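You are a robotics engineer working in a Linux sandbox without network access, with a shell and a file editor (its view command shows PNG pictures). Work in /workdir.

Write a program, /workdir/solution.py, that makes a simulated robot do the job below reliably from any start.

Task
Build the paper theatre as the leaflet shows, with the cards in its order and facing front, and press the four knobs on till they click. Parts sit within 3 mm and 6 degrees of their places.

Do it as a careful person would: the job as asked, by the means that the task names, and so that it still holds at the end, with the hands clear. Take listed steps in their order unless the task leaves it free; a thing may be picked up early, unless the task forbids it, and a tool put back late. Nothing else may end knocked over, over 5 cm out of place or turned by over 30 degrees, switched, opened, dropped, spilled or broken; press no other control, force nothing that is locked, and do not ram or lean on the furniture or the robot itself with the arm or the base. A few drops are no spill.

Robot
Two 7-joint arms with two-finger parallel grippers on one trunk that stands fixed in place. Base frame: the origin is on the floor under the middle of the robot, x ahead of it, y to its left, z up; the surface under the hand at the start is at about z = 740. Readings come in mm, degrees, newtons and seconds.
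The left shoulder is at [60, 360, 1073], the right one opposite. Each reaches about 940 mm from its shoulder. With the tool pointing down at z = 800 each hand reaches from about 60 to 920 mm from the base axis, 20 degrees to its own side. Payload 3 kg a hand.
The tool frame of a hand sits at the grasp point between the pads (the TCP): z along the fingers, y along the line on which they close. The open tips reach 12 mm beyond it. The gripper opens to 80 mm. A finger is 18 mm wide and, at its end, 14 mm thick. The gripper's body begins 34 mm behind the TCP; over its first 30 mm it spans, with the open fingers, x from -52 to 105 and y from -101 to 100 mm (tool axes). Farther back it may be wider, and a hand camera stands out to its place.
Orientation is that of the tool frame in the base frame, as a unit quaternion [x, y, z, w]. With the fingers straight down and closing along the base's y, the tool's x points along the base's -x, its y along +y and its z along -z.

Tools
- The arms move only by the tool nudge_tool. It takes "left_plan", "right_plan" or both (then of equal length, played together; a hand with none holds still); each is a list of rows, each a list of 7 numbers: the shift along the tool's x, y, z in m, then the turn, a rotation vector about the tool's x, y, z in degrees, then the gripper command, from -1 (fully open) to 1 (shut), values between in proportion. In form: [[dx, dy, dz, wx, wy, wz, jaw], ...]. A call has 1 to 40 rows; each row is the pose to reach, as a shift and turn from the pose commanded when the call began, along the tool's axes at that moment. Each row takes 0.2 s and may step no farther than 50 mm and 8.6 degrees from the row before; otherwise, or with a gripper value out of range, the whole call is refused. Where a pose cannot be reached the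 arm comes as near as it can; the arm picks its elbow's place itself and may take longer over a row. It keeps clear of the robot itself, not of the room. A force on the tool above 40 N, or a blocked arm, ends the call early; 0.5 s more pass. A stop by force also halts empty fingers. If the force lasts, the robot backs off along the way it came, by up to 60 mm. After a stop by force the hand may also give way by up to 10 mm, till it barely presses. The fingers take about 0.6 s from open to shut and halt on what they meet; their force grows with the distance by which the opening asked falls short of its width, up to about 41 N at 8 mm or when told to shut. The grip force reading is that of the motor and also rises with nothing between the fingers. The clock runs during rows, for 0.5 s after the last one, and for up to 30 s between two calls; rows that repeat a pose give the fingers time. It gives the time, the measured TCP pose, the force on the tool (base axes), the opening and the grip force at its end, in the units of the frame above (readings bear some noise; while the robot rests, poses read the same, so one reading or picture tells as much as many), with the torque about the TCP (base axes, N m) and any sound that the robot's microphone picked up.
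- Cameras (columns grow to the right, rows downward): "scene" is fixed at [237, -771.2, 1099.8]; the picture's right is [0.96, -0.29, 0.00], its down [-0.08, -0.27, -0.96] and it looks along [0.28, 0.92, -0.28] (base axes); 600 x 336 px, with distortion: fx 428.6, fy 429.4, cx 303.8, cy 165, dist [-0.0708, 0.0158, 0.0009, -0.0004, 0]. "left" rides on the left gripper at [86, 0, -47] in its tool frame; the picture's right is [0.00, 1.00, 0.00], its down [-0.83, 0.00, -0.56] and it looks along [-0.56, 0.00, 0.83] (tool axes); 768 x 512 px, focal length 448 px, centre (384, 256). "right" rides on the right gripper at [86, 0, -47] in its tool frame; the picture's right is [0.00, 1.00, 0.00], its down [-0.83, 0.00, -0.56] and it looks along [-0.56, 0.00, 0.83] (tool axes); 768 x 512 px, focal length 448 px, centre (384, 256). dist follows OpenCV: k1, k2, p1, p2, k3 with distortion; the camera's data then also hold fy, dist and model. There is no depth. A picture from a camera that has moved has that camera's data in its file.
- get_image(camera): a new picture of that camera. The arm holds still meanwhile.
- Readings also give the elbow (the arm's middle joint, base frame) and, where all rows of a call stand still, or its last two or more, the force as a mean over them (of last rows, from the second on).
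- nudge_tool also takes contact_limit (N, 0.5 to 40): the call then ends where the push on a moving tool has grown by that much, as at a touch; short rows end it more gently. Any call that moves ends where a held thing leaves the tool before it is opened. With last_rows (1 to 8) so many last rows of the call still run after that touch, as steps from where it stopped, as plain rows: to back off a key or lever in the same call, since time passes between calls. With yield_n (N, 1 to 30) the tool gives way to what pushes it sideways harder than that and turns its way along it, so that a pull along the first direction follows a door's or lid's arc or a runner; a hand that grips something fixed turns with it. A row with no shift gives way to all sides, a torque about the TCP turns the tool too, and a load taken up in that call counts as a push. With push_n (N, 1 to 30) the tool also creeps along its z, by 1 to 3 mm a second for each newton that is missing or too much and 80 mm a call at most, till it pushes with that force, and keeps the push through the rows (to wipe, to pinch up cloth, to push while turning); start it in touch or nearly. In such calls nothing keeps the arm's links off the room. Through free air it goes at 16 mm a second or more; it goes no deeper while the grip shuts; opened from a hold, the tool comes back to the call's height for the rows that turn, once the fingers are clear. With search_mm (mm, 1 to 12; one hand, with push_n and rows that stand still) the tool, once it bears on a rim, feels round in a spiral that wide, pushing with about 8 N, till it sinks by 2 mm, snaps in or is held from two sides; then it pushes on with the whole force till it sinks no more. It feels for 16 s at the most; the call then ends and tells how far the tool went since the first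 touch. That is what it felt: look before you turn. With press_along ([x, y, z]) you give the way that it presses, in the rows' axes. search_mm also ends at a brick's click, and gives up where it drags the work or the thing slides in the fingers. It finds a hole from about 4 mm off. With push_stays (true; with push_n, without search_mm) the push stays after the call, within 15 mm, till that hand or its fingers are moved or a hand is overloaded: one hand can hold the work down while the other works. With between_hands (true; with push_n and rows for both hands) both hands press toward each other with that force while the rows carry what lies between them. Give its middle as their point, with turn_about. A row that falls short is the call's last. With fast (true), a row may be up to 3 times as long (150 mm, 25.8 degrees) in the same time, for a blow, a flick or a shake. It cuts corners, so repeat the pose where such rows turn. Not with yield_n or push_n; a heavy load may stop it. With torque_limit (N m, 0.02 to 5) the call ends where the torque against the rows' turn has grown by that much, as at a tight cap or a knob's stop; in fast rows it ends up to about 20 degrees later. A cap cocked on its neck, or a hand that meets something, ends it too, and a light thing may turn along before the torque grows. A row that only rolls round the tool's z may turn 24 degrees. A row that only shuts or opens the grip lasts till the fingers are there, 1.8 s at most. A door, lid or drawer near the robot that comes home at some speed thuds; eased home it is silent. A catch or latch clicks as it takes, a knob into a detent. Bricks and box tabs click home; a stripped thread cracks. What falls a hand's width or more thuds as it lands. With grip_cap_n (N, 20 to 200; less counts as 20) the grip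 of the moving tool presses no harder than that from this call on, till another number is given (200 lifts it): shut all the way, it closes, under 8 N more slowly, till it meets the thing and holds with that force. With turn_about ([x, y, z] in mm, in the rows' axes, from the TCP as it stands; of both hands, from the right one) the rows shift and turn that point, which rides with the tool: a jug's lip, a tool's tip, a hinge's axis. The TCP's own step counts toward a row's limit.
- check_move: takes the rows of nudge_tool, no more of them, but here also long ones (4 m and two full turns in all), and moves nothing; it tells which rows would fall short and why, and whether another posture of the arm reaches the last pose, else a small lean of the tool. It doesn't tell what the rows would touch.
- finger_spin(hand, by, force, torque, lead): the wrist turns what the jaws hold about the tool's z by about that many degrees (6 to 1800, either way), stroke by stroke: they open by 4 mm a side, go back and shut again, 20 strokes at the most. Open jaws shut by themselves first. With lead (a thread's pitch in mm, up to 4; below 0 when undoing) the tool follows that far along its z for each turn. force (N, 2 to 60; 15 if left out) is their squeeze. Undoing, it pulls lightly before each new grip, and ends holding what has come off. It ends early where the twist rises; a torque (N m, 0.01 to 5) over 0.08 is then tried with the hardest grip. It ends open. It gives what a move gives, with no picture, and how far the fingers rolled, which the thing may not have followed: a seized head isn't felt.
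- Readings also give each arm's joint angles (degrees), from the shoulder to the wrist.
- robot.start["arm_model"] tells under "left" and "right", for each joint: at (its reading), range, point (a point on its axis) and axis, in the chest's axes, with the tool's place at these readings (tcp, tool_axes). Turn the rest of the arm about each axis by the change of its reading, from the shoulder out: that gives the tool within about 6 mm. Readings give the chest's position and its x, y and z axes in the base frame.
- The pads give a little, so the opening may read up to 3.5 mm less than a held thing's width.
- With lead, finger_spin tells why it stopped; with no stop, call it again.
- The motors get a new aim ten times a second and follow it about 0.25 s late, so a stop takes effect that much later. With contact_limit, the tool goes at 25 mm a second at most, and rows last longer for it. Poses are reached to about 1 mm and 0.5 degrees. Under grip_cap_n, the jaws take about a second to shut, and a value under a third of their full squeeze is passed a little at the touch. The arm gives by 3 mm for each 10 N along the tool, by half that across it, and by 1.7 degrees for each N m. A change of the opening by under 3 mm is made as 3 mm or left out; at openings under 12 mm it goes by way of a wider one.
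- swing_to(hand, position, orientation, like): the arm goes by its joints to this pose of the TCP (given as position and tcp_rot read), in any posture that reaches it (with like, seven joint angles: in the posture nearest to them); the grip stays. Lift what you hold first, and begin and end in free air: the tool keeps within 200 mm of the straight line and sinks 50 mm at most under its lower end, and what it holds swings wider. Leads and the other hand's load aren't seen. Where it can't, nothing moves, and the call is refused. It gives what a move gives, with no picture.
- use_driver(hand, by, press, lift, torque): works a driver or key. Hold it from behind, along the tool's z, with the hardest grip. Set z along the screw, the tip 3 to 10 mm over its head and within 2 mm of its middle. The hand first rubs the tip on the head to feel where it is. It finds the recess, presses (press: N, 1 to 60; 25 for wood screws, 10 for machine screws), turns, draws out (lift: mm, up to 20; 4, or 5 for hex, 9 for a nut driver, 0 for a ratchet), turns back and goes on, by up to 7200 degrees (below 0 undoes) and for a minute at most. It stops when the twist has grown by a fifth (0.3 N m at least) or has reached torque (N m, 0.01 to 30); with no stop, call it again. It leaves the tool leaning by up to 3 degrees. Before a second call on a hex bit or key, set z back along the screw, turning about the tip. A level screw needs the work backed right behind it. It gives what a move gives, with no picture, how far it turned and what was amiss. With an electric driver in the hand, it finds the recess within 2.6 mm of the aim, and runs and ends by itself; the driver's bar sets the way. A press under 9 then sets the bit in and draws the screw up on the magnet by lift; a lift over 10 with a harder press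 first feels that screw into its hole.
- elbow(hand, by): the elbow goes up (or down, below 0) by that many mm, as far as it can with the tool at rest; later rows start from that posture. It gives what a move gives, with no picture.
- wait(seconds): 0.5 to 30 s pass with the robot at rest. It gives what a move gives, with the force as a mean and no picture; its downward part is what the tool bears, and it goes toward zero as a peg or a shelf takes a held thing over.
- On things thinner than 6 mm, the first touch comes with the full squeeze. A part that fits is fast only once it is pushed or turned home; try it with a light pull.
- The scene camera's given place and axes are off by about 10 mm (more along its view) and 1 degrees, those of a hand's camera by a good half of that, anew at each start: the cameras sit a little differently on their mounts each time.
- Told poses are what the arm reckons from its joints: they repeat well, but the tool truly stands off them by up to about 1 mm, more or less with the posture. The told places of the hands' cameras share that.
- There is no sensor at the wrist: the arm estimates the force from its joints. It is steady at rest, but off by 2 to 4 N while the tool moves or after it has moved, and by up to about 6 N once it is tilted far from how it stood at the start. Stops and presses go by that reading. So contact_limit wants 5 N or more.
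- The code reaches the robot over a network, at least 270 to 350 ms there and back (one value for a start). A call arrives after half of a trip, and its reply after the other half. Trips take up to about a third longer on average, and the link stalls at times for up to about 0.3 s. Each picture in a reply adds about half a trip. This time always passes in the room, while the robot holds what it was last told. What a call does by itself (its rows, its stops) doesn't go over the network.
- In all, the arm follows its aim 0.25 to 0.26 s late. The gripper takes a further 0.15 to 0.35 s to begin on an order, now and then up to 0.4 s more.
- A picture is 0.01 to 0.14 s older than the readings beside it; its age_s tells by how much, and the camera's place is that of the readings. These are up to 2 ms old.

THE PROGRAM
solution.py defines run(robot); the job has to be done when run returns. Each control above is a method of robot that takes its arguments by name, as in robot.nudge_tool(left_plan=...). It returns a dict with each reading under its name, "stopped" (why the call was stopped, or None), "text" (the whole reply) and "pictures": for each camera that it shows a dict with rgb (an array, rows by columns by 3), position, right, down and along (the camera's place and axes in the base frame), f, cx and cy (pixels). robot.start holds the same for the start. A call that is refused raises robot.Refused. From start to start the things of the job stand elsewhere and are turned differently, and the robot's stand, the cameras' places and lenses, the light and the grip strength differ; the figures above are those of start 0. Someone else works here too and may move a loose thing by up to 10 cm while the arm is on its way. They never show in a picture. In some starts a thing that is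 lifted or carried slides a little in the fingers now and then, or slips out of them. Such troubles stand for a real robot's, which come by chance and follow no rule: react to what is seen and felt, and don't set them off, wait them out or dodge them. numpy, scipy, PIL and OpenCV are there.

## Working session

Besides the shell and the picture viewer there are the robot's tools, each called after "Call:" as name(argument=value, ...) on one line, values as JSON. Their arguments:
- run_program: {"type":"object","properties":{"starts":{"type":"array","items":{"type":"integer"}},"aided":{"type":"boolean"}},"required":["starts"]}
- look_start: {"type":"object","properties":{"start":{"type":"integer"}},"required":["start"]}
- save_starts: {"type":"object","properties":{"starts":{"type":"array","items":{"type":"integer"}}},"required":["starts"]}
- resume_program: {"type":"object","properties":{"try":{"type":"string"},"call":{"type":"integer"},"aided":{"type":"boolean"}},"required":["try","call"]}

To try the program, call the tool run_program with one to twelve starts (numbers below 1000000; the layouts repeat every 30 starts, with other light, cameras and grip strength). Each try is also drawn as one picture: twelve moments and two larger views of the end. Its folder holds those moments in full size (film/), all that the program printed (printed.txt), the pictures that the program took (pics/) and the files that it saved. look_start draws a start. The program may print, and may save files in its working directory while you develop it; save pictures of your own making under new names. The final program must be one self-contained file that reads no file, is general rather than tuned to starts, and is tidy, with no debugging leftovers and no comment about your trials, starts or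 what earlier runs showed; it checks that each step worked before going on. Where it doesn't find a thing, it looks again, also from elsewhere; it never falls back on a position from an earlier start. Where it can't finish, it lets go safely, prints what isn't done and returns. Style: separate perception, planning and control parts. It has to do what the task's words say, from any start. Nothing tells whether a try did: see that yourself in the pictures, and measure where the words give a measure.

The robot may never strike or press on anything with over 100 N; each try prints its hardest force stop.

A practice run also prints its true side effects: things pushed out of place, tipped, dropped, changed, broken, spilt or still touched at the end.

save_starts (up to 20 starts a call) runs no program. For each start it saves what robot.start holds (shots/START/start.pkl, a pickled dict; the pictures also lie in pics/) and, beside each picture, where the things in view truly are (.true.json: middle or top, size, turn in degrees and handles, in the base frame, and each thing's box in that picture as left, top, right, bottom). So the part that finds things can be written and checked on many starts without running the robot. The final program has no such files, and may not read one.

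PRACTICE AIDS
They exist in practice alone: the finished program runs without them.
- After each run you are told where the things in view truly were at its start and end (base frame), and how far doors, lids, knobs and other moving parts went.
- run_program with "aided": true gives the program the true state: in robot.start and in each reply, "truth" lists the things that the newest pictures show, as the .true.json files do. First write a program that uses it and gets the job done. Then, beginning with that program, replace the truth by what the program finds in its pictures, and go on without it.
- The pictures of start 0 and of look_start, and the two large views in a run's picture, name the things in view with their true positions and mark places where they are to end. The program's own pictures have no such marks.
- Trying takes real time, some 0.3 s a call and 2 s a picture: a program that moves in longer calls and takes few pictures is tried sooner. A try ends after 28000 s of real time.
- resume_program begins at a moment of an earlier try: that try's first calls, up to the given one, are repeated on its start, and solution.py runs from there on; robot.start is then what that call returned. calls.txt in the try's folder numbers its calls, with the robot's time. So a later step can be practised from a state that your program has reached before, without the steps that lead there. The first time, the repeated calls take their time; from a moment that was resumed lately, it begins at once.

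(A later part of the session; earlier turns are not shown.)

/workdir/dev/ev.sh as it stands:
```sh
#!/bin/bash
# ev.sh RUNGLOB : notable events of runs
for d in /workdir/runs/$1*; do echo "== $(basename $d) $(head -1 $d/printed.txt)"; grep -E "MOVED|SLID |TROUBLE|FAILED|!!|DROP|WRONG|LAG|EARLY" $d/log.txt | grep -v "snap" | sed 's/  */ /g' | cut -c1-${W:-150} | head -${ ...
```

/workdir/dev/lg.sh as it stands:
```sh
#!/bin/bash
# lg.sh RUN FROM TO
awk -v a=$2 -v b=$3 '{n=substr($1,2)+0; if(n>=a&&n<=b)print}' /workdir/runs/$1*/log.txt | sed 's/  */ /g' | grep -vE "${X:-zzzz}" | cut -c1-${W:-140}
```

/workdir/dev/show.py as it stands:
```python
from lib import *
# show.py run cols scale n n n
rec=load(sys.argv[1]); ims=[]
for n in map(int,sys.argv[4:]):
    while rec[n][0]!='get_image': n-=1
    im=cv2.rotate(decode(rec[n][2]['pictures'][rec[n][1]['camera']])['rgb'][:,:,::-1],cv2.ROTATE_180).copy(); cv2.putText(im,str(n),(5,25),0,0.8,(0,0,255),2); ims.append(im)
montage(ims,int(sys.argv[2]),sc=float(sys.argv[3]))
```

Call:
run_program(starts=[152,153,154,155,156,157,158,159,160,161,162,163])

```text
start 152: the program ran to its end; ended at 695 s after 330 calls; force stops 0; side effects: none; picture: runs/029_start152/film.png
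truly, at the start (base frame, mm): theatre stage middle [796.0, -21.0, 809.0], turned -85.0 degrees; side wall middle [837.0, -215.0, 801.0], turned -99.0 degrees; side wall middle [825.0, -284.0, 801.0], turned 81.0 degrees; sky card middle [872.0, 247.0, 795.0], turned -81.0 degrees; cloud card middle [668.0, 215.0, 795.0], turned -81.0 degrees; mountain card middle [791.0, 234.0, 795.0], turned -81.0 degrees; hill card middle [627.0, 208.0, 795.0], turned -81.0 degrees; lake card middle [751.0, 228.0, 795.0], turned -81.0 degrees; meadow card middle [831.0, 240.0, 795.0], turned -81.0 degrees; curtain card middle [710.0, 221.0, 795.0], turned -81.0 degrees; theatre roof middle [659.0, -233.0, 760.0], turned -89.0 degrees; tree figure middle [552.0, -30.0, 771.0], turned -109.0 degrees; house figure middle [588.0, 73.0, 767.0], turned -109.0 degrees; boat figure middle [570.0, 22.0, 769.0], turned -109.0 degrees; roof knob middle [559.0, -138.0, 759.0], turned -98.0 degrees; roof knob middle [553.0, -183.0, 759.0], turned -98.0 degrees
truly, at the end (base frame, mm): theatre stage middle [697.0, -21.0, 809.0], turned -100.0 degrees; side wall middle [725.0, 44.0, 804.0], turned -100.0 degrees; side wall middle [702.0, -90.0, 804.0], turned 80.0 degrees; sky card middle [757.0, -31.0, 808.0], turned -100.0 degrees; cloud card middle [743.0, -29.0, 808.0], turned -100.0 degrees; mountain card middle [728.0, -26.0, 808.0], turned -100.0 degrees; lake card middle [699.0, -21.0, 808.0], turned -100.0 degrees; meadow card middle [684.0, -18.0, 808.0], turned -100.0 degrees; curtain card middle [669.0, -15.0, 808.0], turned -100.0 degrees; theatre roof middle [713.0, -24.0, 880.0], turned -100.0 degrees; tree figure middle [645.0, 41.0, 775.0], turned -100.0 degrees; house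 figure middle [636.0, -10.0, 771.0], turned -99.0 degrees; boat figure middle [627.0, -61.0, 773.0], turned -100.0 degrees; roof knob middle [658.0, -93.0, 877.0], turned -100.0 degrees; roof knob middle [685.0, 60.0, 877.0], turned -70.0 degrees; roof knob middle [768.0, 46.0, 877.0], turned -70.0 degrees
The theatre is built.
real 742 cpu 41

start 153: the program ran to its end; ended at 764 s after 351 calls; force stops 0; side effects: none; picture: runs/029_start153/film.png
truly, at the start (base frame, mm): theatre stage middle [667.0, 25.0, 809.0], turned 99.0 degrees; side wall middle [796.0, -194.0, 801.0], turned -107.0 degrees; side wall middle [776.0, -261.0, 801.0], turned 73.0 degrees; sky card middle [748.0, 248.0, 795.0], turned -92.0 degrees; cloud card middle [542.0, 255.0, 795.0], turned -92.0 degrees; mountain card middle [666.0, 251.0, 795.0], turned -92.0 degrees; hill card middle [500.0, 256.0, 795.0], turned -92.0 degrees; lake card middle [625.0, 252.0, 795.0], turned -92.0 degrees; meadow card middle [706.0, 250.0, 795.0], turned -92.0 degrees; curtain card middle [584.0, 254.0, 795.0], turned -92.0 degrees; theatre roof middle [620.0, -205.0, 760.0], turned -87.0 degrees; tree figure middle [528.0, -48.0, 771.0], turned -75.0 degrees; house figure middle [499.0, 58.0, 767.0], turned -75.0 degrees; boat figure middle [514.0, 5.0, 769.0], turned -75.0 degrees; roof knob middle [503.0, -166.0, 759.0], turned -95.0 degrees; roof knob middle [499.0, -211.0, 759.0], turned -95.0 degrees
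truly, at the end (base frame, mm): theatre stage middle [680.0, 30.0, 809.0], turned 93.0 degrees; side wall middle [661.0, 97.0, 804.0], turned -87.0 degrees; side wall middle [668.0, -38.0, 804.0], turned 93.0 degrees; sky card middle [619.0, 27.0, 808.0], turned 93.0 degrees; cloud card middle [634.0, 28.0, 808.0], turned 93.0 degrees; mountain card middle [649.0, 28.0, 808.0], turned 93.0 degrees; lake card middle [679.0, 31.0, 808.0], turned 93.0 degrees; meadow card middle [694.0, 31.0, 808.0], turned 93.0 degrees; curtain card middle [710.0, 31.0, 808.0], turned 93.0 degrees; theatre roof middle [664.0, 30.0, 880.0], turned -87.0 degrees; tree figure middle [745.0, -19.0, 775.0], turned -87.0 degrees; house figure middle [742.0, 34.0, 771.0], turned -87.0 degrees; boat figure middle [739.0, 85.0, 773.0], turned -87.0 degrees; roof knob middle [626.0, -50.0, 877.0], turned -87.0 degrees; roof knob middle [710.0, -46.0, 877.0], turned -118.0 degrees; roof knob middle [702.0, 109.0, 877.0], turned -57.0 degrees
The theatre is built.
real 802 cpu 46

start 154: the program ran to its end; ended at 673 s after 326 calls; force stops 0; side effects: none; picture: runs/029_start154/film.png
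truly, at the start (base frame, mm): theatre stage middle [600.0, -116.0, 809.0], turned -89.0 degrees; side wall middle [678.0, -353.0, 801.0], turned -105.0 degrees; side wall middle [660.0, -421.0, 801.0], turned 75.0 degrees; sky card middle [678.0, 121.0, 795.0], turned -81.0 degrees; cloud card middle [474.0, 89.0, 795.0], turned -81.0 degrees; mountain card middle [596.0, 108.0, 795.0], turned -81.0 degrees; hill card middle [432.0, 82.0, 795.0], turned -81.0 degrees; lake card middle [557.0, 102.0, 795.0], turned -81.0 degrees; meadow card middle [636.0, 115.0, 795.0], turned -81.0 degrees; curtain card middle [515.0, 95.0, 795.0], turned -81.0 degrees; theatre roof middle [499.0, -333.0, 760.0], turned -89.0 degrees; tree figure middle [457.0, -151.0, 771.0], turned -74.0 degrees; house figure middle [427.0, -45.0, 767.0], turned -74.0 degrees; boat figure middle [442.0, -98.0, 769.0], turned -74.0 degrees; roof knob middle [395.0, -263.0, 759.0], turned -86.0 degrees; roof knob middle [398.0, -308.0, 759.0], turned -86.0 degrees
truly, at the end (base frame, mm): theatre stage middle [599.0, -117.0, 809.0], turned -89.0 degrees; side wall middle [615.0, -49.0, 804.0], turned -89.0 degrees; side wall middle [616.0, -185.0, 804.0], turned 91.0 degrees; sky card middle [660.0, -116.0, 808.0], turned -89.0 degrees; cloud card middle [645.0, -116.0, 808.0], turned -90.0 degrees; mountain card middle [630.0, -117.0, 808.0], turned -90.0 degrees; hill card middle [615.0, -117.0, 808.0], turned -89.0 degrees; lake card middle [600.0, -118.0, 808.0], turned -90.0 degrees; meadow card middle [585.0, -117.0, 808.0], turned -90.0 degrees; curtain card middle [570.0, -117.0, 808.0], turned -90.0 degrees; theatre roof middle [615.0, -117.0, 880.0], turned -89.0 degrees; tree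 figure middle [537.0, -65.0, 775.0], turned -90.0 degrees; house figure middle [537.0, -118.0, 771.0], turned -89.0 degrees; boat figure middle [538.0, -169.0, 773.0], turned -90.0 degrees; roof knob middle [573.0, -39.0, 877.0], turned -90.0 degrees; roof knob middle [657.0, -38.0, 877.0], turned -89.0 degrees
The theatre is built.
real 694 cpu 35

start 155: the program ran to its end; ended at 739 s after 337 calls; force stops 0; side effects: none; picture: runs/029_start155/film.png
truly, at the start (base frame, mm): theatre stage middle [584.0, 44.0, 809.0], turned 68.0 degrees; side wall middle [655.0, -203.0, 801.0], turned -88.0 degrees; side wall middle [657.0, -273.0, 801.0], turned 92.0 degrees; sky card middle [721.0, 256.0, 795.0], turned -94.0 degrees; cloud card middle [515.0, 268.0, 795.0], turned -94.0 degrees; mountain card middle [639.0, 261.0, 795.0], turned -94.0 degrees; hill card middle [473.0, 271.0, 795.0], turned -94.0 degrees; lake card middle [599.0, 263.0, 795.0], turned -94.0 degrees; meadow card middle [679.0, 258.0, 795.0], turned -94.0 degrees; curtain card middle [557.0, 266.0, 795.0], turned -94.0 degrees; theatre roof middle [504.0, -224.0, 760.0], turned -90.0 degrees; tree figure middle [413.0, -48.0, 771.0], turned -91.0 degrees; house figure middle [415.0, 62.0, 767.0], turned -91.0 degrees; boat figure middle [414.0, 7.0, 769.0], turned -91.0 degrees; roof knob middle [383.0, -170.0, 759.0], turned -83.0 degrees; roof knob middle [388.0, -214.0, 759.0], turned -83.0 degrees
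truly, at the end (base frame, mm): theatre stage middle [625.0, 43.0, 809.0], turned 51.0 degrees; side wall middle [570.0, 0.0, 804.0], turned 51.0 degrees; side wall middle [655.0, 106.0, 804.0], turned -129.0 degrees; mountain card middle [601.0, 62.0, 808.0], turned 51.0 degrees; lake card middle [624.0, 44.0, 808.0], turned 51.0 degrees; meadow card middle [636.0, 35.0, 808.0], turned 51.0 degrees; curtain card middle [648.0, 25.0, 808.0], turned 51.0 degrees; theatre roof middle [612.0, 53.0, 880.0], turned -129.0 degrees; tree figure middle [641.0, -36.0, 775.0], turned -129.0 degrees; house figure middle [673.0, 4.0, 771.0], turned -128.0 degrees; boat figure middle [706.0, 45.0, 773.0], turned -129.0 degrees; roof knob middle [531.0, 19.0, 877.0], turned -69.0 degrees; roof knob middle [597.0, -34.0, 877.0], turned -68.0 degrees; purple brush pen middle [478.0, -563.0, 759.0], turned -90.0 degrees; red brush pen middle [478.0, -525.0, 759.0], turned -90.0 degrees; yellow brush pen middle [478.0, -599.0, 759.0], turned -90.0 degrees
The theatre is built.
real 812 cpu 47

start 156: the program ran to its end; ended at 1469 s after 604 calls; force stops 0; side effects: none; picture: runs/029_start156/film.png
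truly, at the start (base frame, mm): theatre stage middle [737.0, 36.0, 809.0], turned -72.0 degrees; side wall middle [822.0, -172.0, 801.0], turned -59.0 degrees; side wall middle [859.0, -232.0, 801.0], turned 121.0 degrees; sky card middle [868.0, 295.0, 795.0], turned -81.0 degrees; cloud card middle [664.0, 261.0, 795.0], turned -81.0 degrees; mountain card middle [787.0, 281.0, 795.0], turned -81.0 degrees; hill card middle [623.0, 254.0, 795.0], turned -81.0 degrees; lake card middle [747.0, 275.0, 795.0], turned -81.0 degrees; meadow card middle [827.0, 288.0, 795.0], turned -81.0 degrees; curtain card middle [706.0, 268.0, 795.0], turned -81.0 degrees; theatre roof middle [648.0, -195.0, 760.0], turned -91.0 degrees; tree figure middle [550.0, 46.0, 771.0], turned -84.0 degrees; house figure middle [538.0, 156.0, 767.0], turned -84.0 degrees; boat figure middle [544.0, 101.0, 769.0], turned -84.0 degrees; roof knob middle [537.0, -116.0, 759.0], turned -85.0 degrees; roof knob middle [541.0, -161.0, 759.0], turned -85.0 degrees
truly, at the end (base frame, mm): theatre stage middle [777.0, 50.0, 809.0], turned -83.0 degrees; side wall middle [785.0, 119.0, 804.0], turned -83.0 degrees; side wall middle [801.0, -16.0, 804.0], turned 97.0 degrees; sky card middle [838.0, 58.0, 808.0], turned -83.0 degrees; cloud card middle [574.0, -27.0, 750.0], turned -102.0 degrees; mountain card middle [795.0, 283.0, 795.0], turned -80.0 degrees; hill card middle [633.0, 256.0, 795.0], turned -80.0 degrees; lake card middle [757.0, 277.0, 795.0], turned -80.0 degrees; meadow card middle [837.0, 290.0, 795.0], turned -80.0 degrees; curtain card middle [671.0, -39.0, 755.0], turned -88.0 degrees; theatre roof middle [648.0, -195.0, 760.0], turned -91.0 degrees; tree figure middle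 [710.0, 94.0, 775.0], turned -83.0 degrees; house figure middle [716.0, 43.0, 771.0], turned -83.0 degrees; boat figure middle [723.0, -9.0, 773.0], turned -83.0 degrees; roof knob middle [537.0, -116.0, 759.0], turned -85.0 degrees; roof knob middle [541.0, -161.0, 759.0], turned -85.0 degrees
Setback: the cloud slipped out of the fingers.
Setback: the cloud could not be picked up where it lay.
Setback: cannot make out the cloud in the fingers.
Setback: the cloud does not go in.
Setback: the left arm did not get there: the arm fell short.
Setback: the card rack does not stay in its place.
Setback: the cloud could not be picked up where it lay.
Setback: the cloud could not be picked up where it lay.
Setback: the cloud could not be picked up where it lay.
Setback: the cloud could not be picked up where it lay.
Setback: the cloud could not be picked up where it lay.
Setback: the cloud could not be picked up where it lay.
Not done: cloud, mountain, hill, lake, meadow, curtain, roof, knob, knob, knob, knob
real 1908 cpu 156

start 157: the program ran to its end; ended at 719 s after 331 calls; force stops 0; side effects: none; picture: runs/029_start157/film.png
truly, at the start (base frame, mm): theatre stage middle [686.0, 111.0, 809.0], turned 155.0 degrees; side wall middle [732.0, -150.0, 801.0], turned -86.0 degrees; side wall middle [737.0, -220.0, 801.0], turned 94.0 degrees; sky card middle [699.0, 326.0, 795.0], turned -92.0 degrees; cloud card middle [493.0, 333.0, 795.0], turned -92.0 degrees; mountain card middle [617.0, 329.0, 795.0], turned -92.0 degrees; hill card middle [451.0, 334.0, 795.0], turned -92.0 degrees; lake card middle [577.0, 330.0, 795.0], turned -92.0 degrees; meadow card middle [657.0, 327.0, 795.0], turned -92.0 degrees; curtain card middle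 [535.0, 331.0, 795.0], turned -92.0 degrees; theatre roof middle [559.0, -181.0, 760.0], turned -93.0 degrees; tree figure middle [484.0, 16.0, 771.0], turned -93.0 degrees; house figure middle [489.0, 126.0, 767.0], turned -93.0 degrees; boat figure middle [486.0, 71.0, 769.0], turned -93.0 degrees; roof knob middle [440.0, -66.0, 759.0], turned -87.0 degrees; roof knob middle [443.0, -111.0, 759.0], turned -87.0 degrees
truly, at the end (base frame, mm): theatre stage middle [694.0, 77.0, 809.0], turned 164.0 degrees; side wall middle [625.0, 81.0, 804.0], turned -16.0 degrees; side wall middle [755.0, 43.0, 804.0], turned 164.0 degrees; sky card middle [678.0, 19.0, 808.0], turned 164.0 degrees; cloud card middle [681.0, 33.0, 808.0], turned 164.0 degrees; mountain card middle [685.0, 48.0, 808.0], turned 163.0 degrees; hill card middle [690.0, 62.0, 808.0], turned 163.0 degrees; lake card middle [695.0, 77.0, 808.0], turned 163.0 degrees; theatre roof middle [690.0, 62.0, 880.0], turned -16.0 degrees; roof knob middle [603.0, 44.0, 877.0], turned -76.0 degrees; roof knob middle [627.0, 124.0, 877.0], turned -76.0 degrees; roof knob middle [776.0, 80.0, 877.0], turned -77.0 degrees; roof knob middle [753.0, 0.0, 877.0], turned -76.0 degrees; yellow brush pen middle [528.0, -549.0, 759.0], turned -90.0 degrees; purple brush pen middle [528.0, -513.0, 759.0], turned -90.0 degrees; red brush pen middle [528.0, -475.0, 759.0], turned -90.0 degrees
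The theatre is built.
real 746 cpu 49

start 158: the program ran to its end; ended at 759 s after 357 calls; force stops 0; side effects: none; picture: runs/029_start158/film.png
truly, at the start (base frame, mm): theatre stage middle [620.0, -73.0, 809.0], turned -12.0 degrees; side wall middle [750.0, -299.0, 801.0], turned -100.0 degrees; side wall middle [738.0, -367.0, 801.0], turned 80.0 degrees; sky card middle [755.0, 172.0, 795.0], turned -89.0 degrees; cloud card middle [548.0, 169.0, 795.0], turned -89.0 degrees; mountain card middle [672.0, 171.0, 795.0], turned -89.0 degrees; hill card middle [506.0, 168.0, 795.0], turned -89.0 degrees; lake card middle [632.0, 170.0, 795.0], turned -89.0 degrees; meadow card middle [713.0, 171.0, 795.0], turned -89.0 degrees; curtain card middle [590.0, 169.0, 795.0], turned -89.0 degrees; theatre roof middle [577.0, -289.0, 760.0], turned -85.0 degrees; tree figure middle [457.0, -92.0, 771.0], turned -98.0 degrees; house figure middle [473.0, 17.0, 767.0], turned -98.0 degrees; boat figure middle [465.0, -38.0, 769.0], turned -98.0 degrees; roof knob middle [441.0, -255.0, 759.0], turned -79.0 degrees; roof knob middle [449.0, -299.0, 759.0], turned -79.0 degrees
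truly, at the end (base frame, mm): theatre stage middle [649.0, -84.0, 809.0], turned -18.0 degrees; side wall middle [590.0, -47.0, 804.0], turned -18.0 degrees; side wall middle [719.0, -90.0, 804.0], turned 162.0 degrees; sky card middle [669.0, -26.0, 808.0], turned -18.0 degrees; cloud card middle [664.0, -40.0, 808.0], turned -18.0 degrees; mountain card middle [659.0, -54.0, 808.0], turned -18.0 degrees; hill card middle [654.0, -69.0, 808.0], turned -18.0 degrees; lake card middle [649.0, -83.0, 808.0], turned -18.0 degrees; meadow card middle [646.0, -97.0, 808.0], turned -18.0 degrees; curtain card middle [640.0, -112.0, 808.0], turned -18.0 degrees; theatre roof middle [654.0, -69.0, 880.0], turned 161.0 degrees; tree figure middle [580.0, -126.0, 775.0], turned -18.0 degrees; house figure middle [630.0, -142.0, 771.0], turned 162.0 degrees; boat figure middle [679.0, -159.0, 773.0], turned -18.0 degrees; roof knob middle [594.0, -4.0, 877.0], turned -79.0 degrees; roof knob middle [741.0, -53.0, 877.0], turned -19.0 degrees
The theatre is built.
real 804 cpu 50

start 159: the program ran to its end; ended at 728 s after 336 calls; force stops 0; side effects: none; picture: runs/029_start159/film.png
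truly, at the start (base frame, mm): theatre stage middle [618.0, 5.0, 809.0], turned -89.0 degrees; side wall middle [712.0, -257.0, 801.0], turned -94.0 degrees; side wall middle [707.0, -326.0, 801.0], turned 86.0 degrees; sky card middle [733.0, 242.0, 795.0], turned -89.0 degrees; cloud card middle [527.0, 238.0, 795.0], turned -89.0 degrees; mountain card middle [651.0, 240.0, 795.0], turned -89.0 degrees; hill card middle [485.0, 237.0, 795.0], turned -89.0 degrees; lake card middle [611.0, 239.0, 795.0], turned -89.0 degrees; meadow card middle [691.0, 241.0, 795.0], turned -89.0 degrees; curtain card middle [569.0, 238.0, 795.0], turned -89.0 degrees; theatre roof middle [558.0, -263.0, 760.0], turned -95.0 degrees; tree figure middle [474.0, 3.0, 771.0], turned -85.0 degrees; house figure middle [465.0, 113.0, 767.0], turned -85.0 degrees; boat figure middle [470.0, 58.0, 769.0], turned -85.0 degrees; roof knob middle [436.0, -163.0, 759.0], turned -86.0 degrees; roof knob middle [439.0, -208.0, 759.0], turned -86.0 degrees
truly, at the end (base frame, mm): theatre stage middle [619.0, 4.0, 809.0], turned -89.0 degrees; side wall middle [633.0, 72.0, 804.0], turned -89.0 degrees; side wall middle [637.0, -64.0, 804.0], turned 91.0 degrees; sky card middle [679.0, 6.0, 808.0], turned -88.0 degrees; cloud card middle [664.0, 5.0, 808.0], turned -88.0 degrees; mountain card middle [649.0, 4.0, 808.0], turned -89.0 degrees; lake card middle [620.0, 4.0, 808.0], turned -89.0 degrees; meadow card middle [604.0, 3.0, 808.0], turned -89.0 degrees; curtain card middle [590.0, 3.0, 808.0], turned -88.0 degrees; theatre roof middle [634.0, 4.0, 880.0], turned -89.0 degrees; tree figure middle [555.0, 54.0, 775.0], turned -89.0 degrees; house figure middle [557.0, 2.0,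 771.0], turned -89.0 degrees; boat figure middle [558.0, -50.0, 773.0], turned -89.0 degrees; roof knob middle [594.0, -74.0, 877.0], turned -89.0 degrees; roof knob middle [678.0, -72.0, 877.0], turned -119.0 degrees; roof knob middle [675.0, 83.0, 877.0], turned -58.0 degrees
The theatre is built.
real 768 cpu 43

start 160: the program ran to its end; ended at 725 s after 332 calls; force stops 0; side effects: none; picture: runs/029_start160/film.png
truly, at the start (base frame, mm): theatre stage middle [557.0, 38.0, 809.0], turned -14.0 degrees; side wall middle [632.0, -152.0, 801.0], turned -69.0 degrees; side wall middle [657.0, -217.0, 801.0], turned 111.0 degrees; sky card middle [649.0, 280.0, 795.0], turned -85.0 degrees; cloud card middle [443.0, 262.0, 795.0], turned -85.0 degrees; mountain card middle [567.0, 273.0, 795.0], turned -85.0 degrees; hill card middle [401.0, 258.0, 795.0], turned -85.0 degrees; lake card middle [526.0, 269.0, 795.0], turned -85.0 degrees; meadow card middle [607.0, 276.0, 795.0], turned -85.0 degrees; curtain card middle [485.0, 266.0, 795.0], turned -85.0 degrees; theatre roof middle [473.0, -188.0, 760.0], turned -85.0 degrees; tree figure middle [345.0, 21.0, 771.0], turned -108.0 degrees; house figure middle [380.0, 125.0, 767.0], turned -108.0 degrees; boat figure middle [363.0, 73.0, 769.0], turned -108.0 degrees; roof knob middle [360.0, -98.0, 759.0], turned -98.0 degrees; roof knob middle [354.0, -143.0, 759.0], turned -98.0 degrees
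truly, at the end (base frame, mm): theatre stage middle [557.0, 38.0, 809.0], turned -14.0 degrees; side wall middle [495.0, 70.0, 804.0], turned -14.0 degrees; side wall middle [627.0, 38.0, 804.0], turned 166.0 degrees; sky card middle [571.0, 98.0, 808.0], turned -14.0 degrees; cloud card middle [568.0, 83.0, 808.0], turned -14.0 degrees; mountain card middle [565.0, 68.0, 808.0], turned -14.0 degrees; hill card middle [561.0, 54.0, 808.0], turned -14.0 degrees; lake card middle [558.0, 39.0, 808.0], turned -14.0 degrees; meadow card middle [553.0, 25.0, 808.0], turned -14.0 degrees; curtain card middle [550.0, 10.0, 808.0], turned -14.0 degrees; theatre roof middle [561.0, 54.0, 880.0], turned -14.0 degrees; house figure middle [542.0, -22.0, 771.0], turned -14.0 degrees; boat figure middle [593.0, -34.0, 773.0], turned -14.0 degrees; roof knob middle [496.0, 113.0, 877.0], turned -74.0 degrees; roof knob middle [627.0, -6.0, 877.0], turned -104.0 degrees; roof knob middle [647.0, 76.0, 877.0], turned -104.0 degrees
The theatre is built.
real 824 cpu 48

start 161: the program ran to its end; ended at 777 s after 348 calls; force stops 0; side effects: none; picture: runs/029_start161/film.png
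truly, at the start (base frame, mm): theatre stage middle [625.0, -96.0, 809.0], turned 62.0 degrees; side wall middle [740.0, -273.0, 801.0], turned -87.0 degrees; side wall middle [744.0, -342.0, 801.0], turned 93.0 degrees; sky card middle [732.0, 114.0, 795.0], turned -98.0 degrees; cloud card middle [528.0, 141.0, 795.0], turned -98.0 degrees; mountain card middle [650.0, 125.0, 795.0], turned -98.0 degrees; hill card middle [486.0, 147.0, 795.0], turned -98.0 degrees; lake card middle [610.0, 130.0, 795.0], turned -98.0 degrees; meadow card middle [690.0, 120.0, 795.0], turned -98.0 degrees; curtain card middle [569.0, 136.0, 795.0], turned -98.0 degrees; theatre roof middle [580.0, -376.0, 760.0], turned -100.0 degrees; tree figure middle [458.0, -127.0, 771.0], turned -95.0 degrees; house figure middle [467.0, -18.0, 767.0], turned -95.0 degrees; boat figure middle [463.0, -72.0, 769.0], turned -95.0 degrees; roof knob middle [460.0, -294.0, 759.0], turned -89.0 degrees; roof knob middle [460.0, -339.0, 759.0], turned -89.0 degrees
truly, at the end (base frame, mm): theatre stage middle [678.0, -94.0, 809.0], turned 38.0 degrees; side wall middle [615.0, -124.0, 804.0], turned 38.0 degrees; side wall middle [722.0, -40.0, 804.0], turned -142.0 degrees; sky card middle [641.0, -46.0, 808.0], turned 39.0 degrees; cloud card middle [649.0, -58.0, 808.0], turned 38.0 degrees; mountain card middle [658.0, -70.0, 808.0], turned 38.0 degrees; hill card middle [669.0, -82.0, 808.0], turned 38.0 degrees; lake card middle [677.0, -94.0, 808.0], turned 38.0 degrees; meadow card middle [687.0, -106.0, 808.0], turned 39.0 degrees; curtain card middle [696.0, -117.0, 808.0], turned 38.0 degrees; theatre roof middle [668.0, -81.0, 880.0], turned -142.0 degrees; tree figure middle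 [676.0, -175.0, 775.0], turned -142.0 degrees; house figure middle [716.0, -143.0, 771.0], turned -141.0 degrees; boat figure middle [757.0, -110.0, 773.0], turned 38.0 degrees; roof knob middle [581.0, -97.0, 877.0], turned -112.0 degrees; roof knob middle [755.0, -66.0, 877.0], turned -142.0 degrees
The theatre is built.
real 858 cpu 49

start 162: the program ran to its end; ended at 775 s after 369 calls; force stops 0; side effects: none; picture: runs/029_start162/film.png
truly, at the start (base frame, mm): theatre stage middle [603.0, 34.0, 809.0], turned -123.0 degrees; side wall middle [660.0, -150.0, 801.0], turned -90.0 degrees; side wall middle [659.0, -219.0, 801.0], turned 90.0 degrees; sky card middle [682.0, 258.0, 795.0], turned -97.0 degrees; cloud card middle [477.0, 282.0, 795.0], turned -97.0 degrees; mountain card middle [600.0, 268.0, 795.0], turned -97.0 degrees; hill card middle [435.0, 288.0, 795.0], turned -97.0 degrees; lake card middle [560.0, 272.0, 795.0], turned -97.0 degrees; meadow card middle [640.0, 263.0, 795.0], turned -97.0 degrees; curtain card middle [519.0, 277.0, 795.0], turned -97.0 degrees; theatre roof middle [502.0, -241.0, 760.0], turned -102.0 degrees; tree figure middle [421.0, -31.0, 771.0], turned -60.0 degrees; house figure middle [366.0, 64.0, 767.0], turned -60.0 degrees; boat figure middle [393.0, 17.0, 769.0], turned -60.0 degrees; roof knob middle [367.0, -155.0, 759.0], turned -90.0 degrees; roof knob middle [367.0, -200.0, 759.0], turned -90.0 degrees
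truly, at the end (base frame, mm): theatre stage middle [616.0, 34.0, 809.0], turned -118.0 degrees; side wall middle [661.0, 87.0, 804.0], turned -118.0 degrees; side wall middle [599.0, -34.0, 804.0], turned 63.0 degrees; sky card middle [670.0, 7.0, 808.0], turned -117.0 degrees; cloud card middle [657.0, 13.0, 808.0], turned -117.0 degrees; hill card middle [630.0, 26.0, 808.0], turned -118.0 degrees; lake card middle [617.0, 34.0, 808.0], turned -117.0 degrees; meadow card middle [603.0, 40.0, 808.0], turned -117.0 degrees; curtain card middle [590.0, 48.0, 808.0], turned -117.0 degrees; theatre roof middle [630.0, 26.0, 880.0], turned -118.0 degrees; house figure middle [561.0, 63.0, 771.0], turned -118.0 degrees; boat figure middle [537.0, 17.0, 773.0], turned -117.0 degrees; roof knob middle [629.0, 115.0, 877.0], turned -107.0 degrees; roof knob middle [632.0, -62.0, 877.0], turned -87.0 degrees; roof knob middle [704.0, 76.0, 877.0], turned -58.0 degrees; purple brush pen middle [427.0, -563.0, 759.0], turned -90.0 degrees
Setback: the wall slipped out of the fingers.
The theatre is built.
real 831 cpu 57

start 163: the program ran to its end; ended at 733 s after 337 calls; force stops 0; side effects: none; picture: runs/029_start163/film.png
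truly, at the start (base frame, mm): theatre stage middle [601.0, -106.0, 809.0], turned 92.0 degrees; side wall middle [700.0, -296.0, 801.0], turned -87.0 degrees; side wall middle [704.0, -365.0, 801.0], turned 93.0 degrees; sky card middle [664.0, 130.0, 795.0], turned -88.0 degrees; cloud card middle [458.0, 123.0, 795.0], turned -88.0 degrees; mountain card middle [582.0, 127.0, 795.0], turned -88.0 degrees; hill card middle [416.0, 121.0, 795.0], turned -88.0 degrees; lake card middle [542.0, 126.0, 795.0], turned -88.0 degrees; meadow card middle [622.0, 129.0, 795.0], turned -88.0 degrees; curtain card middle [500.0, 124.0, 795.0], turned -88.0 degrees; theatre roof middle [534.0, -394.0, 760.0], turned -98.0 degrees; tree figure middle [440.0, -171.0, 771.0], turned -66.0 degrees; house figure middle [396.0, -71.0, 767.0], turned -66.0 degrees; boat figure middle [418.0, -121.0, 769.0], turned -66.0 degrees; roof knob middle [381.0, -243.0, 759.0], turned -86.0 degrees; roof knob middle [384.0, -288.0, 759.0], turned -86.0 degrees
truly, at the end (base frame, mm): theatre stage middle [622.0, -143.0, 809.0], turned 118.0 degrees; side wall middle [577.0, -90.0, 804.0], turned -62.0 degrees; side wall middle [640.0, -211.0, 804.0], turned 117.0 degrees; sky card middle [569.0, -172.0, 808.0], turned 118.0 degrees; cloud card middle [581.0, -164.0, 808.0], turned 118.0 degrees; mountain card middle [595.0, -158.0, 808.0], turned 117.0 degrees; lake card middle [622.0, -144.0, 808.0], turned 117.0 degrees; meadow card middle [635.0, -136.0, 808.0], turned 118.0 degrees; curtain card middle [649.0, -130.0, 808.0], turned 117.0 degrees; theatre roof middle [608.0, -150.0, 880.0], turned -62.0 degrees; tree figure middle [701.0, -160.0, 775.0], turned -62.0 degrees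; boat figure middle [653.0, -68.0, 773.0], turned -63.0 degrees; roof knob middle [609.0, -62.0, 877.0], turned -92.0 degrees; roof knob middle [535.0, -101.0, 877.0], turned -92.0 degrees; roof knob middle [681.0, -200.0, 877.0], turned -123.0 degrees; roof knob middle [607.0, -239.0, 877.0], turned -33.0 degrees
The theatre is built.
real 784 cpu 45
```

```bash
cd /workdir; ls runs/029_start156 | grep -v state; N=6 dev/ev.sh 029 | grep -v "^== .*156" | head -40; grep -h -A1 UNWIND runs/029*/log.txt | head
```

```text
calls.txt
film
film.png
log.txt
looks.pkl
pics
printed.txt
rec.pkl
solution.py
== 029_start152 The theatre is built.
[237] LAG [ 2.82 -0.55 1.26 0.23 -0.34 -0.23]
[270] LAG [-0.21 -0.01 -7.65 0.15 -0.25 -0.12]
[289] LAG [ 0.5 -0.06 -11.1 0.24 -0.21 -0.24]
[307] LAG [-0.25 -0.44 -9.3 -0.27 -0.2 -0.26]
[326] LAG [-0.27 0.15 -8.48 -0.24 -0.06 -0.22]
== 029_start153 The theatre is built.
[67] LAG [ 0.84 0.83 -2.88 0.34 0.34 0.34]
[143] LAG [-0.28 0.83 -4.69 0.11 0.11 0.11]
[289] LAG [ -0.23 0.45 -10.72 -0.31 -0.34 -0.11]
[308] LAG [ 0.22 -1.48 -10.57 0.3 0.02 0.12]
[312] LAG [ 1.45 1.35 -3.3 0.34 -0. 0.34]
[328] LAG [ -0.72 0.61 -10.94 -0.2 -0.34 -0.12]
== 029_start154 The theatre is built.
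[210] SLID meadow [-0.39 0.19 8.94 0.1 0.33 -0.02]
[268] LAG [-0.89 0.21 -8.6 -0.03 -0.05 0.36]
[286] LAG [-0.64 0.26 -9.6 -0.05 0.08 0.04]
[305] LAG [-0.88 -0.33 -8.4 0.24 -0.01 0.04]
== 029_start155 The theatre is built.
[66] LAG [ 0.58 2.06 3.15 -0.41 0.47 -0.08]
[276] LAG [-0.05 0.34 -9.26 -0.3 -0.22 -0.07]
[315] LAG [-0.39 -0.04 -8.16 -0.14 0.11 -0.05]
[333] LAG [-0.93 0.29 -7.47 -0.19 -0.51 0.25]
[119] LAG [-0.96 0.48 -3.07 0.03 -0.17 -0.02]
[121] LAG [-0.86 0.73 -3.2 0.04 -0.29 -0.02]
[149] !! stopped in row 6 (left hand): the held thing left the tool; the commanded pose is now the measured one None 0.0
[149] TROUBLE the cloud slipped out of the fingers
[170] LAG [-1.08 0.68 33.55 -0.21 -0.14 -0.1 ]
[171] TROUBLE the cloud could not be picked up where it lay
== 029_start157 The theatre is built.
[273] LAG [ -1.2 -0.1 -10.11 -0.25 -0.27 0.24]
[291] LAG [-0.41 0.9 -8.82 -0.24 -0.24 -0.04]
[309] LAG [ -0.48 0.41 -10.47 -0.17 0.12 -0.29]
[327] LAG [ -0.71 0.33 -10.84 -0.19 -0.22 -0.07]
== 029_start158 The theatre is built.
[297] LAG [-0.66 0.09 -9.66 -0.08 -0.13 0.09]
[316] LAG [-0.34 -0.26 -8.82 0.39 -0.56 -0.28]
[334] LAG [-0.11 -0.27 -9.71 0.38 -0.2 -0.1 ]
[352] LAG [ -0.4 -0.4 -10.22 0.18 -0.4 0.03]
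[356] LAG [-2.58 -1.78 0.25 -0.34 -0.11 -0.23]
[350]    UNWIND right [ 29.  -51.5 -53.  146.8 -40.3  74.9   2. ]
[351]    unwound [-31.8 -29.7  -0.3 149.9   0.   59.7 -32.1] [ 0.89 -0.14 -0.06  0.   -0.23 -0.11]
--
[603]    UNWIND right [-82.7 -42.7  45.7 148.   32.   68.2 -58.5]
[604]    unwound [-30.  -29.7  -1.9 149.8  -1.1  59.7 -31.3] [ 0.7   0.16 -0.15  0.11 -0.23 -0.23]
--
[281]    UNWIND right [ 110.2   35.6 -144.8  148.4   21.8   64.   -50.2]
[282]    unwound [-29.4 -29.5  -2.4 149.6  -1.4  60.1 -30.6] [ 0.16 -1.41  0.23 -0.11  0.23  0.23]
--
[297]    UNWIND right [ 108.8   36.4 -143.9  148.5   22.8   64.3  -51.1]
```

```bash
cd /workdir && X="follow|then|  at|try" W=150 dev/lg.sh 029_start156 150 330 | head -90
```

```text
[159] LOCATED cloud [682.82 263.52 800.41] up [-0. -0.45 0.89] top towards [0.45 0.07] [28.65 0.85]
[167] LOCATED cloud [683. 263.51 800.49] up [ 0. -0.45 0.89] top towards [0.44 0.07] [31.1 0.84]
[167] pickup 20.0 None
[167] shove 0.0 left [ -6.6 -37.42 0. ]
[170] LAG [-1.08 0.68 33.55 -0.21 -0.14 -0.1 ]
[171] TROUBLE the cloud could not be picked up where it lay
[181] LOCATED cloud [686.47 264.84 801.52] up [ 0. -0.46 0.89] top towards [0.45 0.08] [21.56 0.86]
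[189] LOCATED cloud [687.82 264.98 801.78] up [ 0. -0.49 0.87] top towards [0.48 0.08] [17.62 0.73]
[189] pickup 2.01 ('left', array([ 26.2, 0. , -100. , 0. , 0. , 0. ]), -28, np.float64(26.70907214463878))
[192] near [25.12 46.64] [-0.51 0.28 2.1 0.82 0.82 0.3 ]
[193] short -2.0 [-0.4 -1.3 0.9]
[198] closed 9.7 [-2.6 -1.3 1.9]
[199] up 4.4 [ 0.5 -1.7 0.9] False
[200] up 4.4 [ 1.2 -1.6 -1. ] False
[201] up 4.4 [ 0.3 0.3 -0.9] False
[202] up 4.4 [ 0.5 0.3 -1.4] False
[203] up 4.4 [ 0.1 -1.4 -1.9] False
[204] up 4.4 [-1. -0.6 -0.2] False
[205] up 4.4 [-0.5 -1.3 -0.9] False
[209] GAUGED 0.75 [ 1.48 -1.42 1.32 0.69 0.42 -0.95]
[209] GOAL 0.37 stage [ 24.73 0. -99.33 0. -0.42 0. ]
[212] in hand [16.58 0.89] [ 0.91 1.09 1.12 -0.48 0.24 -0.02] | alt [14.3 0.79] [-0.44 2.21 -0.89]
[212] at [ 1.45 0.92 143.06 0.36 -0.4 -0.04]
[215] in hand [16.73 0.89] [ 0.92 1.1 1.12 -0.48 0.24 -0.02] | alt [12.27 0.74] [ 0.93 1.07 -0.41]
[215] at [ 0.34 -0.37 110.5 0.03 -0.01 0. ]
[216] lowered [ 0.13 1.3 99.37 0.48 -0.25 -0.07] [ 0.6 -0.2 1.1] True {}
[217] FAILED cloud 
[220] in hand [16.42 0.88] [ 0.55 1.07 1.11 -0.53 0.11 -0.01] | alt [12.43 0.75] [-0.78 2.62 -1.13]
[220] at [ 0.86 -0.26 141.82 0.02 -0.06 -0.12]
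[223] in hand [16.76 0.89] [ 0.53 1.08 1.01 -0.49 0.14 -0.01] | alt [12.83 0.75] [-0.7 2.57 -1.13]
[223] at [ -1.18 -0.67 110.72 -0.36 0.36 -0.09]
[224] lowered [ 0.37 0.66 99.41 0.12 -0.06 -0.1 ] [ 0.3 -1.5 0.8] True {}
[225] FAILED cloud 
[228] in hand [16.32 0.88] [ 0.3 1.07 1.04 -0.61 0.07 -0.01] | alt [11.94 0.74] [-2.02 4.24 -1.11]
[228] at [ -0.21 -0.11 141.39 0.09 -0.11 -0.13]
[231] in hand [16.58 0.89] [ 0.33 1.09 0.98 -0.49 0.06 -0.01] | alt [12.64 0.75] [-0.64 3.19 -0.53]
[231] at [ -0.16 -0.57 110.68 -0. -0.09 -0.06]
[232] lowered [ 0.2 0.17 99. 0.09 -0.07 -0.07] [-0.3 -0.9 0.5] True {}
[233] FAILED cloud 
[236] in hand [16.43 0.88] [ 0.3 1.07 1.02 -0.54 0.05 -0.01] | alt [11.1 0.72] [-2.08 4.3 -1.14]
[236] at [ -0.44 -0.37 141.78 -0.14 0.06 0.25]
[239] in hand [16.42 0.88] [ 0.28 1.07 0.9 -0.5 0.07 -0.01] | alt [10.9 0.71] [-1.62 0.57 -0.54]
[239] at [ -0.47 -0.45 110.95 -0.17 0.1 0.29]
[240] lowered [ 0.91 1.75 55.47 0.36 -0.3 -0.34] [ 0.7 -0.4 0.8] True {}
[241] FAILED cloud 
[244] MOVED stage True [13.35 9.96 0.69 -0.01 -0.06 -7.32]
[246] in hand [-5.18 0.35] [ 1.44 1.18 1.29 -0.56 0.42 0.01] | alt [0.31 0.48] [ -0.08 2.54 -15.88]
[248] in hand [-4.84 0.35] [ 1.38 -1.03 1.2 0.03 0.4 0.02] | alt [0.65 0.49] [ 0.27 2.84 -15.66]
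[248] TROUBLE cannot make out the cloud in the fingers
[248] TROUBLE, putting back 1.0
[250] MOVED card rack True [ 1.75 7.08 -4.46 -0.11 -0.16 -0.03]
[252] in hand [-3.47 0.38] [ 1.32 -0.89 1.03 0.06 0.41 0.03] | alt [4.04 0.59] [ -1.47 -0.6 -10.85]
[252] SLID cloud [ -1.47 1.15 -0.6 -0.45 -10.85 -0.03]
[252] at [ 17.86 0.03 160.3 0. -10.69 0.16]
[254] in hand [2.84 0.55] [ -0.02 1.16 0.78 -0.24 -10.44 -0. ] | alt [11.9 0.92] [ 3.3 3.73 -23.58]
[254] SLID cloud [ 3.3 0.05 3.73 0.39 -23.58 0.05]
[254] at [ 33.53 -0.21 169.19 -0.4 -23.57 -0.37]
[256] in hand [11.58 0.91] [ 2.58 1.27 4.96 -0.06 -34.06 0.16] | alt [11.37 0.89] [-0. -0.33 -0.05]
[256] at [ 0.02 -0.02 153.52 -0.01 0.13 0.11]
[259] in hand [11.83 0.92] [ 2.6 1.28 4.95 -0.07 -34.03 0.16] | alt [11.73 0.92] [-0.01 -0.36 -0.07]
[259] at [ 0.14 -0.02 20.62 -0.01 0.09 0.07]
[260] lowered [ 0.01 0.82 11.71 0.24 -1.55 0.27] [ 0.9 -0.9 0.8] True {}
[261] in hand [9.48 0.89] [ 2.75 1.29 5.05 -0.07 -33.95 0.16] | alt [9.63 0.89] [ 0.19 -0.3 0.07]
[261] at [-0.67 -0.02 10.61 0.16 -1.52 0.15]
[261] grounded [-0.02 0.1 2.5 ]
[262] rubbed [ 0.41 0.08 12.64 0.17 -0.98 -0.24] [-0.1 0.2 2.8] False
[263] lowered [ 0.61 0.2 12.57 0.1 -1.07 -0.14] [ 0. 0.1 -0.4] True {}
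[264] in hand [9.04 0.89] [ 2.78 1.35 5.08 -1.42 -33.91 -0.25] | alt [9.12 0.89] [ 0.22 -0.32 0.11]
[264] at [ 0.54 2.26 9.54 1.37 -1.05 -0.12]
[264] grounded [-0.07 0.07 2.5 ]
[265] rubbed [ 0.02 0.15 11.79 0.08 -0.97 -0.12] [ 0.2 -0.1 2.6] False
[266] lowered [ 0.11 -0.01 11.79 -0.08 -0.95 -0.08] [-0.7 -0.5 -0.1] True {}
[267] in hand [10.16 0.9 ] [ 2.75 1.3 5.08 -0.13 -33.97 0.14] | alt [10.66 0.91] [ 0.21 -0.24 0.07]
[267] at [ 0.57 -1.58 11.13 -1.58 -1.07 -0.13]
[267] grounded [0.04 0.07 1.91]
[268] rubbed [ 0.89 0.06 13.08 0.19 -1.13 -0.11] [-0.2 0.3 3.2] False
[269] lowered [ 0.98 -0.1 13.07 0.04 -1.12 -0.06] [-0.3 -0.2 0.7] True {}
[270] in hand [11.28 0.91] [ 2.77 1.29 5.08 -0.09 -33.92 0.15] | alt [11.87 0.92] [ 0.21 -0.33 0.11]
[270] at [ 1.07 0. 11.96 -0.12 -1.13 -0.12]
[270] grounded [-0.01 0.04 1.12]
[271] rubbed [-1.66 0.02 13.08 0.16 -1.17 0.02] [-0.2 0.9 3.1] False
[272] lowered [-1.45 -0.07 13.07 0.01 -1.15 0.06] [0.1 0.3 0.3] True {}
[273] FAILED cloud 
[276] in hand [12.09 0.92] [ 2.78 1.26 5.1 -0.07 -33.93 0.16] | alt [12.1 0.92] [ 0.23 -0.17 0.06]
[276] at [ -0.35 -0.06 152.68 0.2 -0.21 0.06]
[279] in hand [11.96 0.92] [ 2.76 1.28 5.08 -0.08 -33.95 0.16] | alt [12.02 0.92] [ 0.2 -0.23 0.06]
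[279] at [ 0.07 -0.24 21.7 0.07 0.12 0.09]
[280] lowered [-0.61 1.29 11.83 0.25 -1.19 0.19] [-0.4 1.6 -1.1] True {}
[281] in hand [9.53 0.9 ] [ 2.76 1.31 5.07 -0.06 -33.93 0.16] | alt [9.26 0.9 ] [ 0.19 -0.28 0.04]
[281] at [-0.85 -0.09 10. 0.02 -1.14 0.07]
```

```bash
cd /workdir && X="follow|then|try" W=150 dev/lg.sh 029_start156 136 150; sed -n 140,151p runs/029_start156/calls.txt | cut -c1-160; cd dev; python3 show.py 029_start156 3 0.65 153 157 161 165 167 192
```

```text
[137] in hand [18.13 0.93] [ 0.07 0.04 -0.02 -0.05 -0.07 -0.01] | alt [18.12 0.93] [ 0.29 -0.32 -0.21]
[137] at [ -0.95 -0.17 111.11 0.18 0.19 0.18]
[138] lowered [ 0.49 -0.33 15.57 -0.09 -0.13 -0.17] [-0.3 -0.9 0.4] False {}
[141] VERIFY sky 0.93 [ 0.44 -0.01 0.05 -0.02 -0. -0.08]
[141] PICK cloud left 0.42 [ 0. 0. -100. 0. -8. 0.]
[145] focus 0.92 [ 0.14 0.6 0.01 -2.46 -0. 0.02]
[147] gripped 1.9 22.2 [-0.2 0.2 0.6] [ 0.34 0.27 0.23 -0.18 0.24 -0.03]
[149] !! stopped in row 6 (left hand): the held thing left the tool; the commanded pose is now the measured one None 0.0
[149] TROUBLE the cloud slipped out of the fingers
140 298.8 s nudge_tool
141 299.3 s get_image
142 302.0 s nudge_tool
143 302.4 s get_image
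144 305.4 s nudge_tool
145 305.8 s get_image
146 308.1 s nudge_tool
147 309.6 s nudge_tool
148 311.5 s nudge_tool
149 313.4 s nudge_tool
150 314.9 s nudge_tool
151 316.7 s nudge_tool
```

View /tmp/m.png

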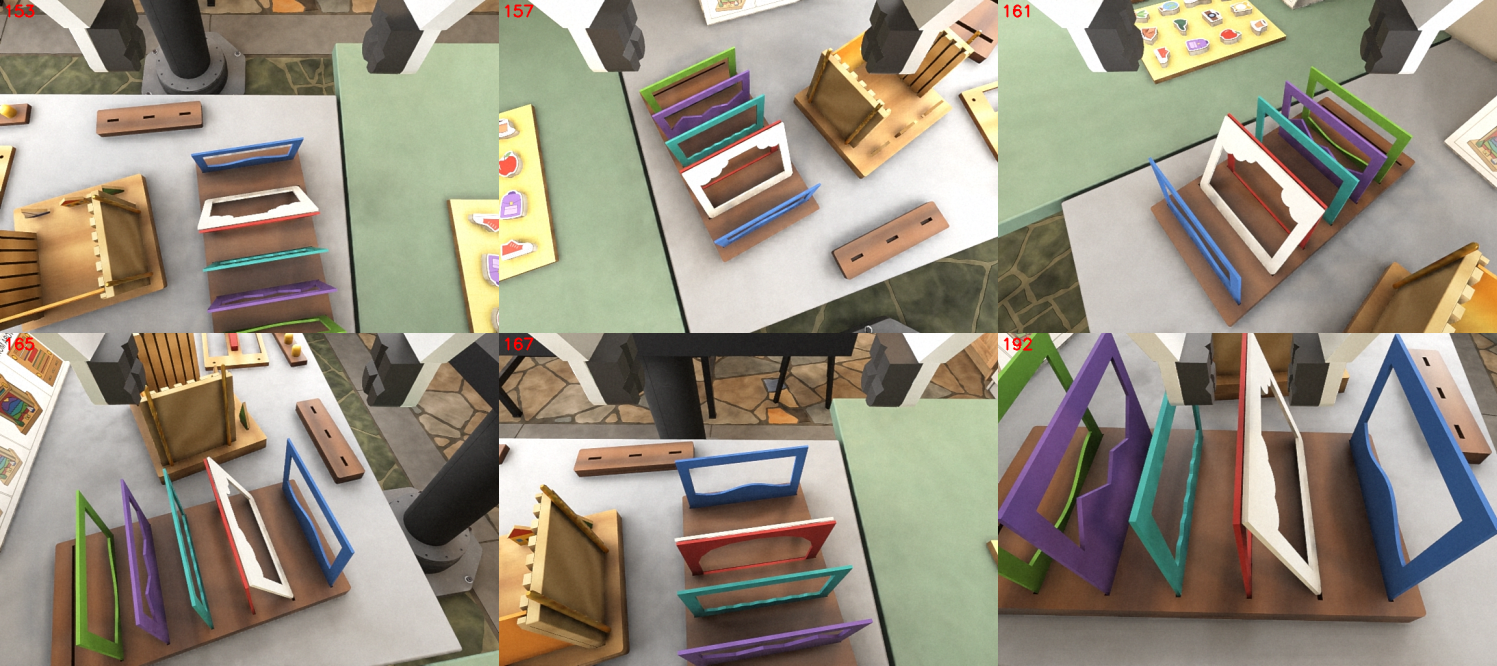

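```bash
cd /workdir && ls runs/029_start156/state* | xargs -n1 basename | tr '\n' ' '; grep -n "def hand_boxes" -A32 src/20_kit.py; sed -n 40,80p dev/lib.py | grep -n "def state" -A12
```

```text
state_103.pkl state_124.pkl state_141.pkl state_151.pkl state_173.pkl state_35.pkl state_380.pkl state_471.pkl state_493.pkl state_516.pkl state_538.pkl state_54.pkl state_559.pkl state_581.pkl state_70.pkl state_86.pkl 213:def hand_boxes(opening):
214-    """The hand in its tool frame, as ranges of x, y and z: body, plug box, camera, its bracket, wrist and fingers."""
215-    boxes = [((-21, 21), (-102, 101), (-112, -34)), ((-53, -21), (-18, 18), (-82, -41)),
216-             ((72, 106), (-17, 17), (-78, -40)), ((21, 80), (-8, 8), (-95, -60)), ((-32, 32), (-40, 40), (-112, -64)),
217-             ((-46, 46), (-46, 46), (-260, -96))]
218-    for side in SIGNS:
219-        for half_x, inner, outer, zs in ((9.2, 0, 14.5, (-6, TIP)), (10, 6, 20, (-15, -6)), (11, 10, 27, (-34, -15))):
220-            boxes.append(((-half_x, half_x), sorted(side * (opening / 2 + y) for y in (inner, outer)), zs))
221-    return np.array(boxes, float)
222-
223-
224-@functools.cache
225-def hand_corners(opening):
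226-    return np.array([list(itertools.product(*box)) for box in hand_boxes(opening)])
227-
228-
229-@functools.cache
230-def hand_cloud(opening):
231-    """Points all over the hand, and a little beyond it."""
232-    grids = [itertools.product(*[np.linspace(low - 2, high + 2, 2 + int((high - low) / 14)) for low, high in box])
233-             for box in hand_boxes(opening)]
234-    return np.array(list(itertools.chain(*grids)))
235-
236-
237-class Thing:
238-    """A shape at a pose. The pose is kept relative to whatever carries the thing: a stand, the stage or a hand."""
239-
240-    def __init__(self, kind, shape, local=None, parent=None, name=None):
241-        self.kind, self.name, self.shape, self.parent = kind, name or kind, shape, parent
242-        self.local = self.seat = np.eye(4) if local is None else local
243-        self.home = parent
244-
245-    @property
```

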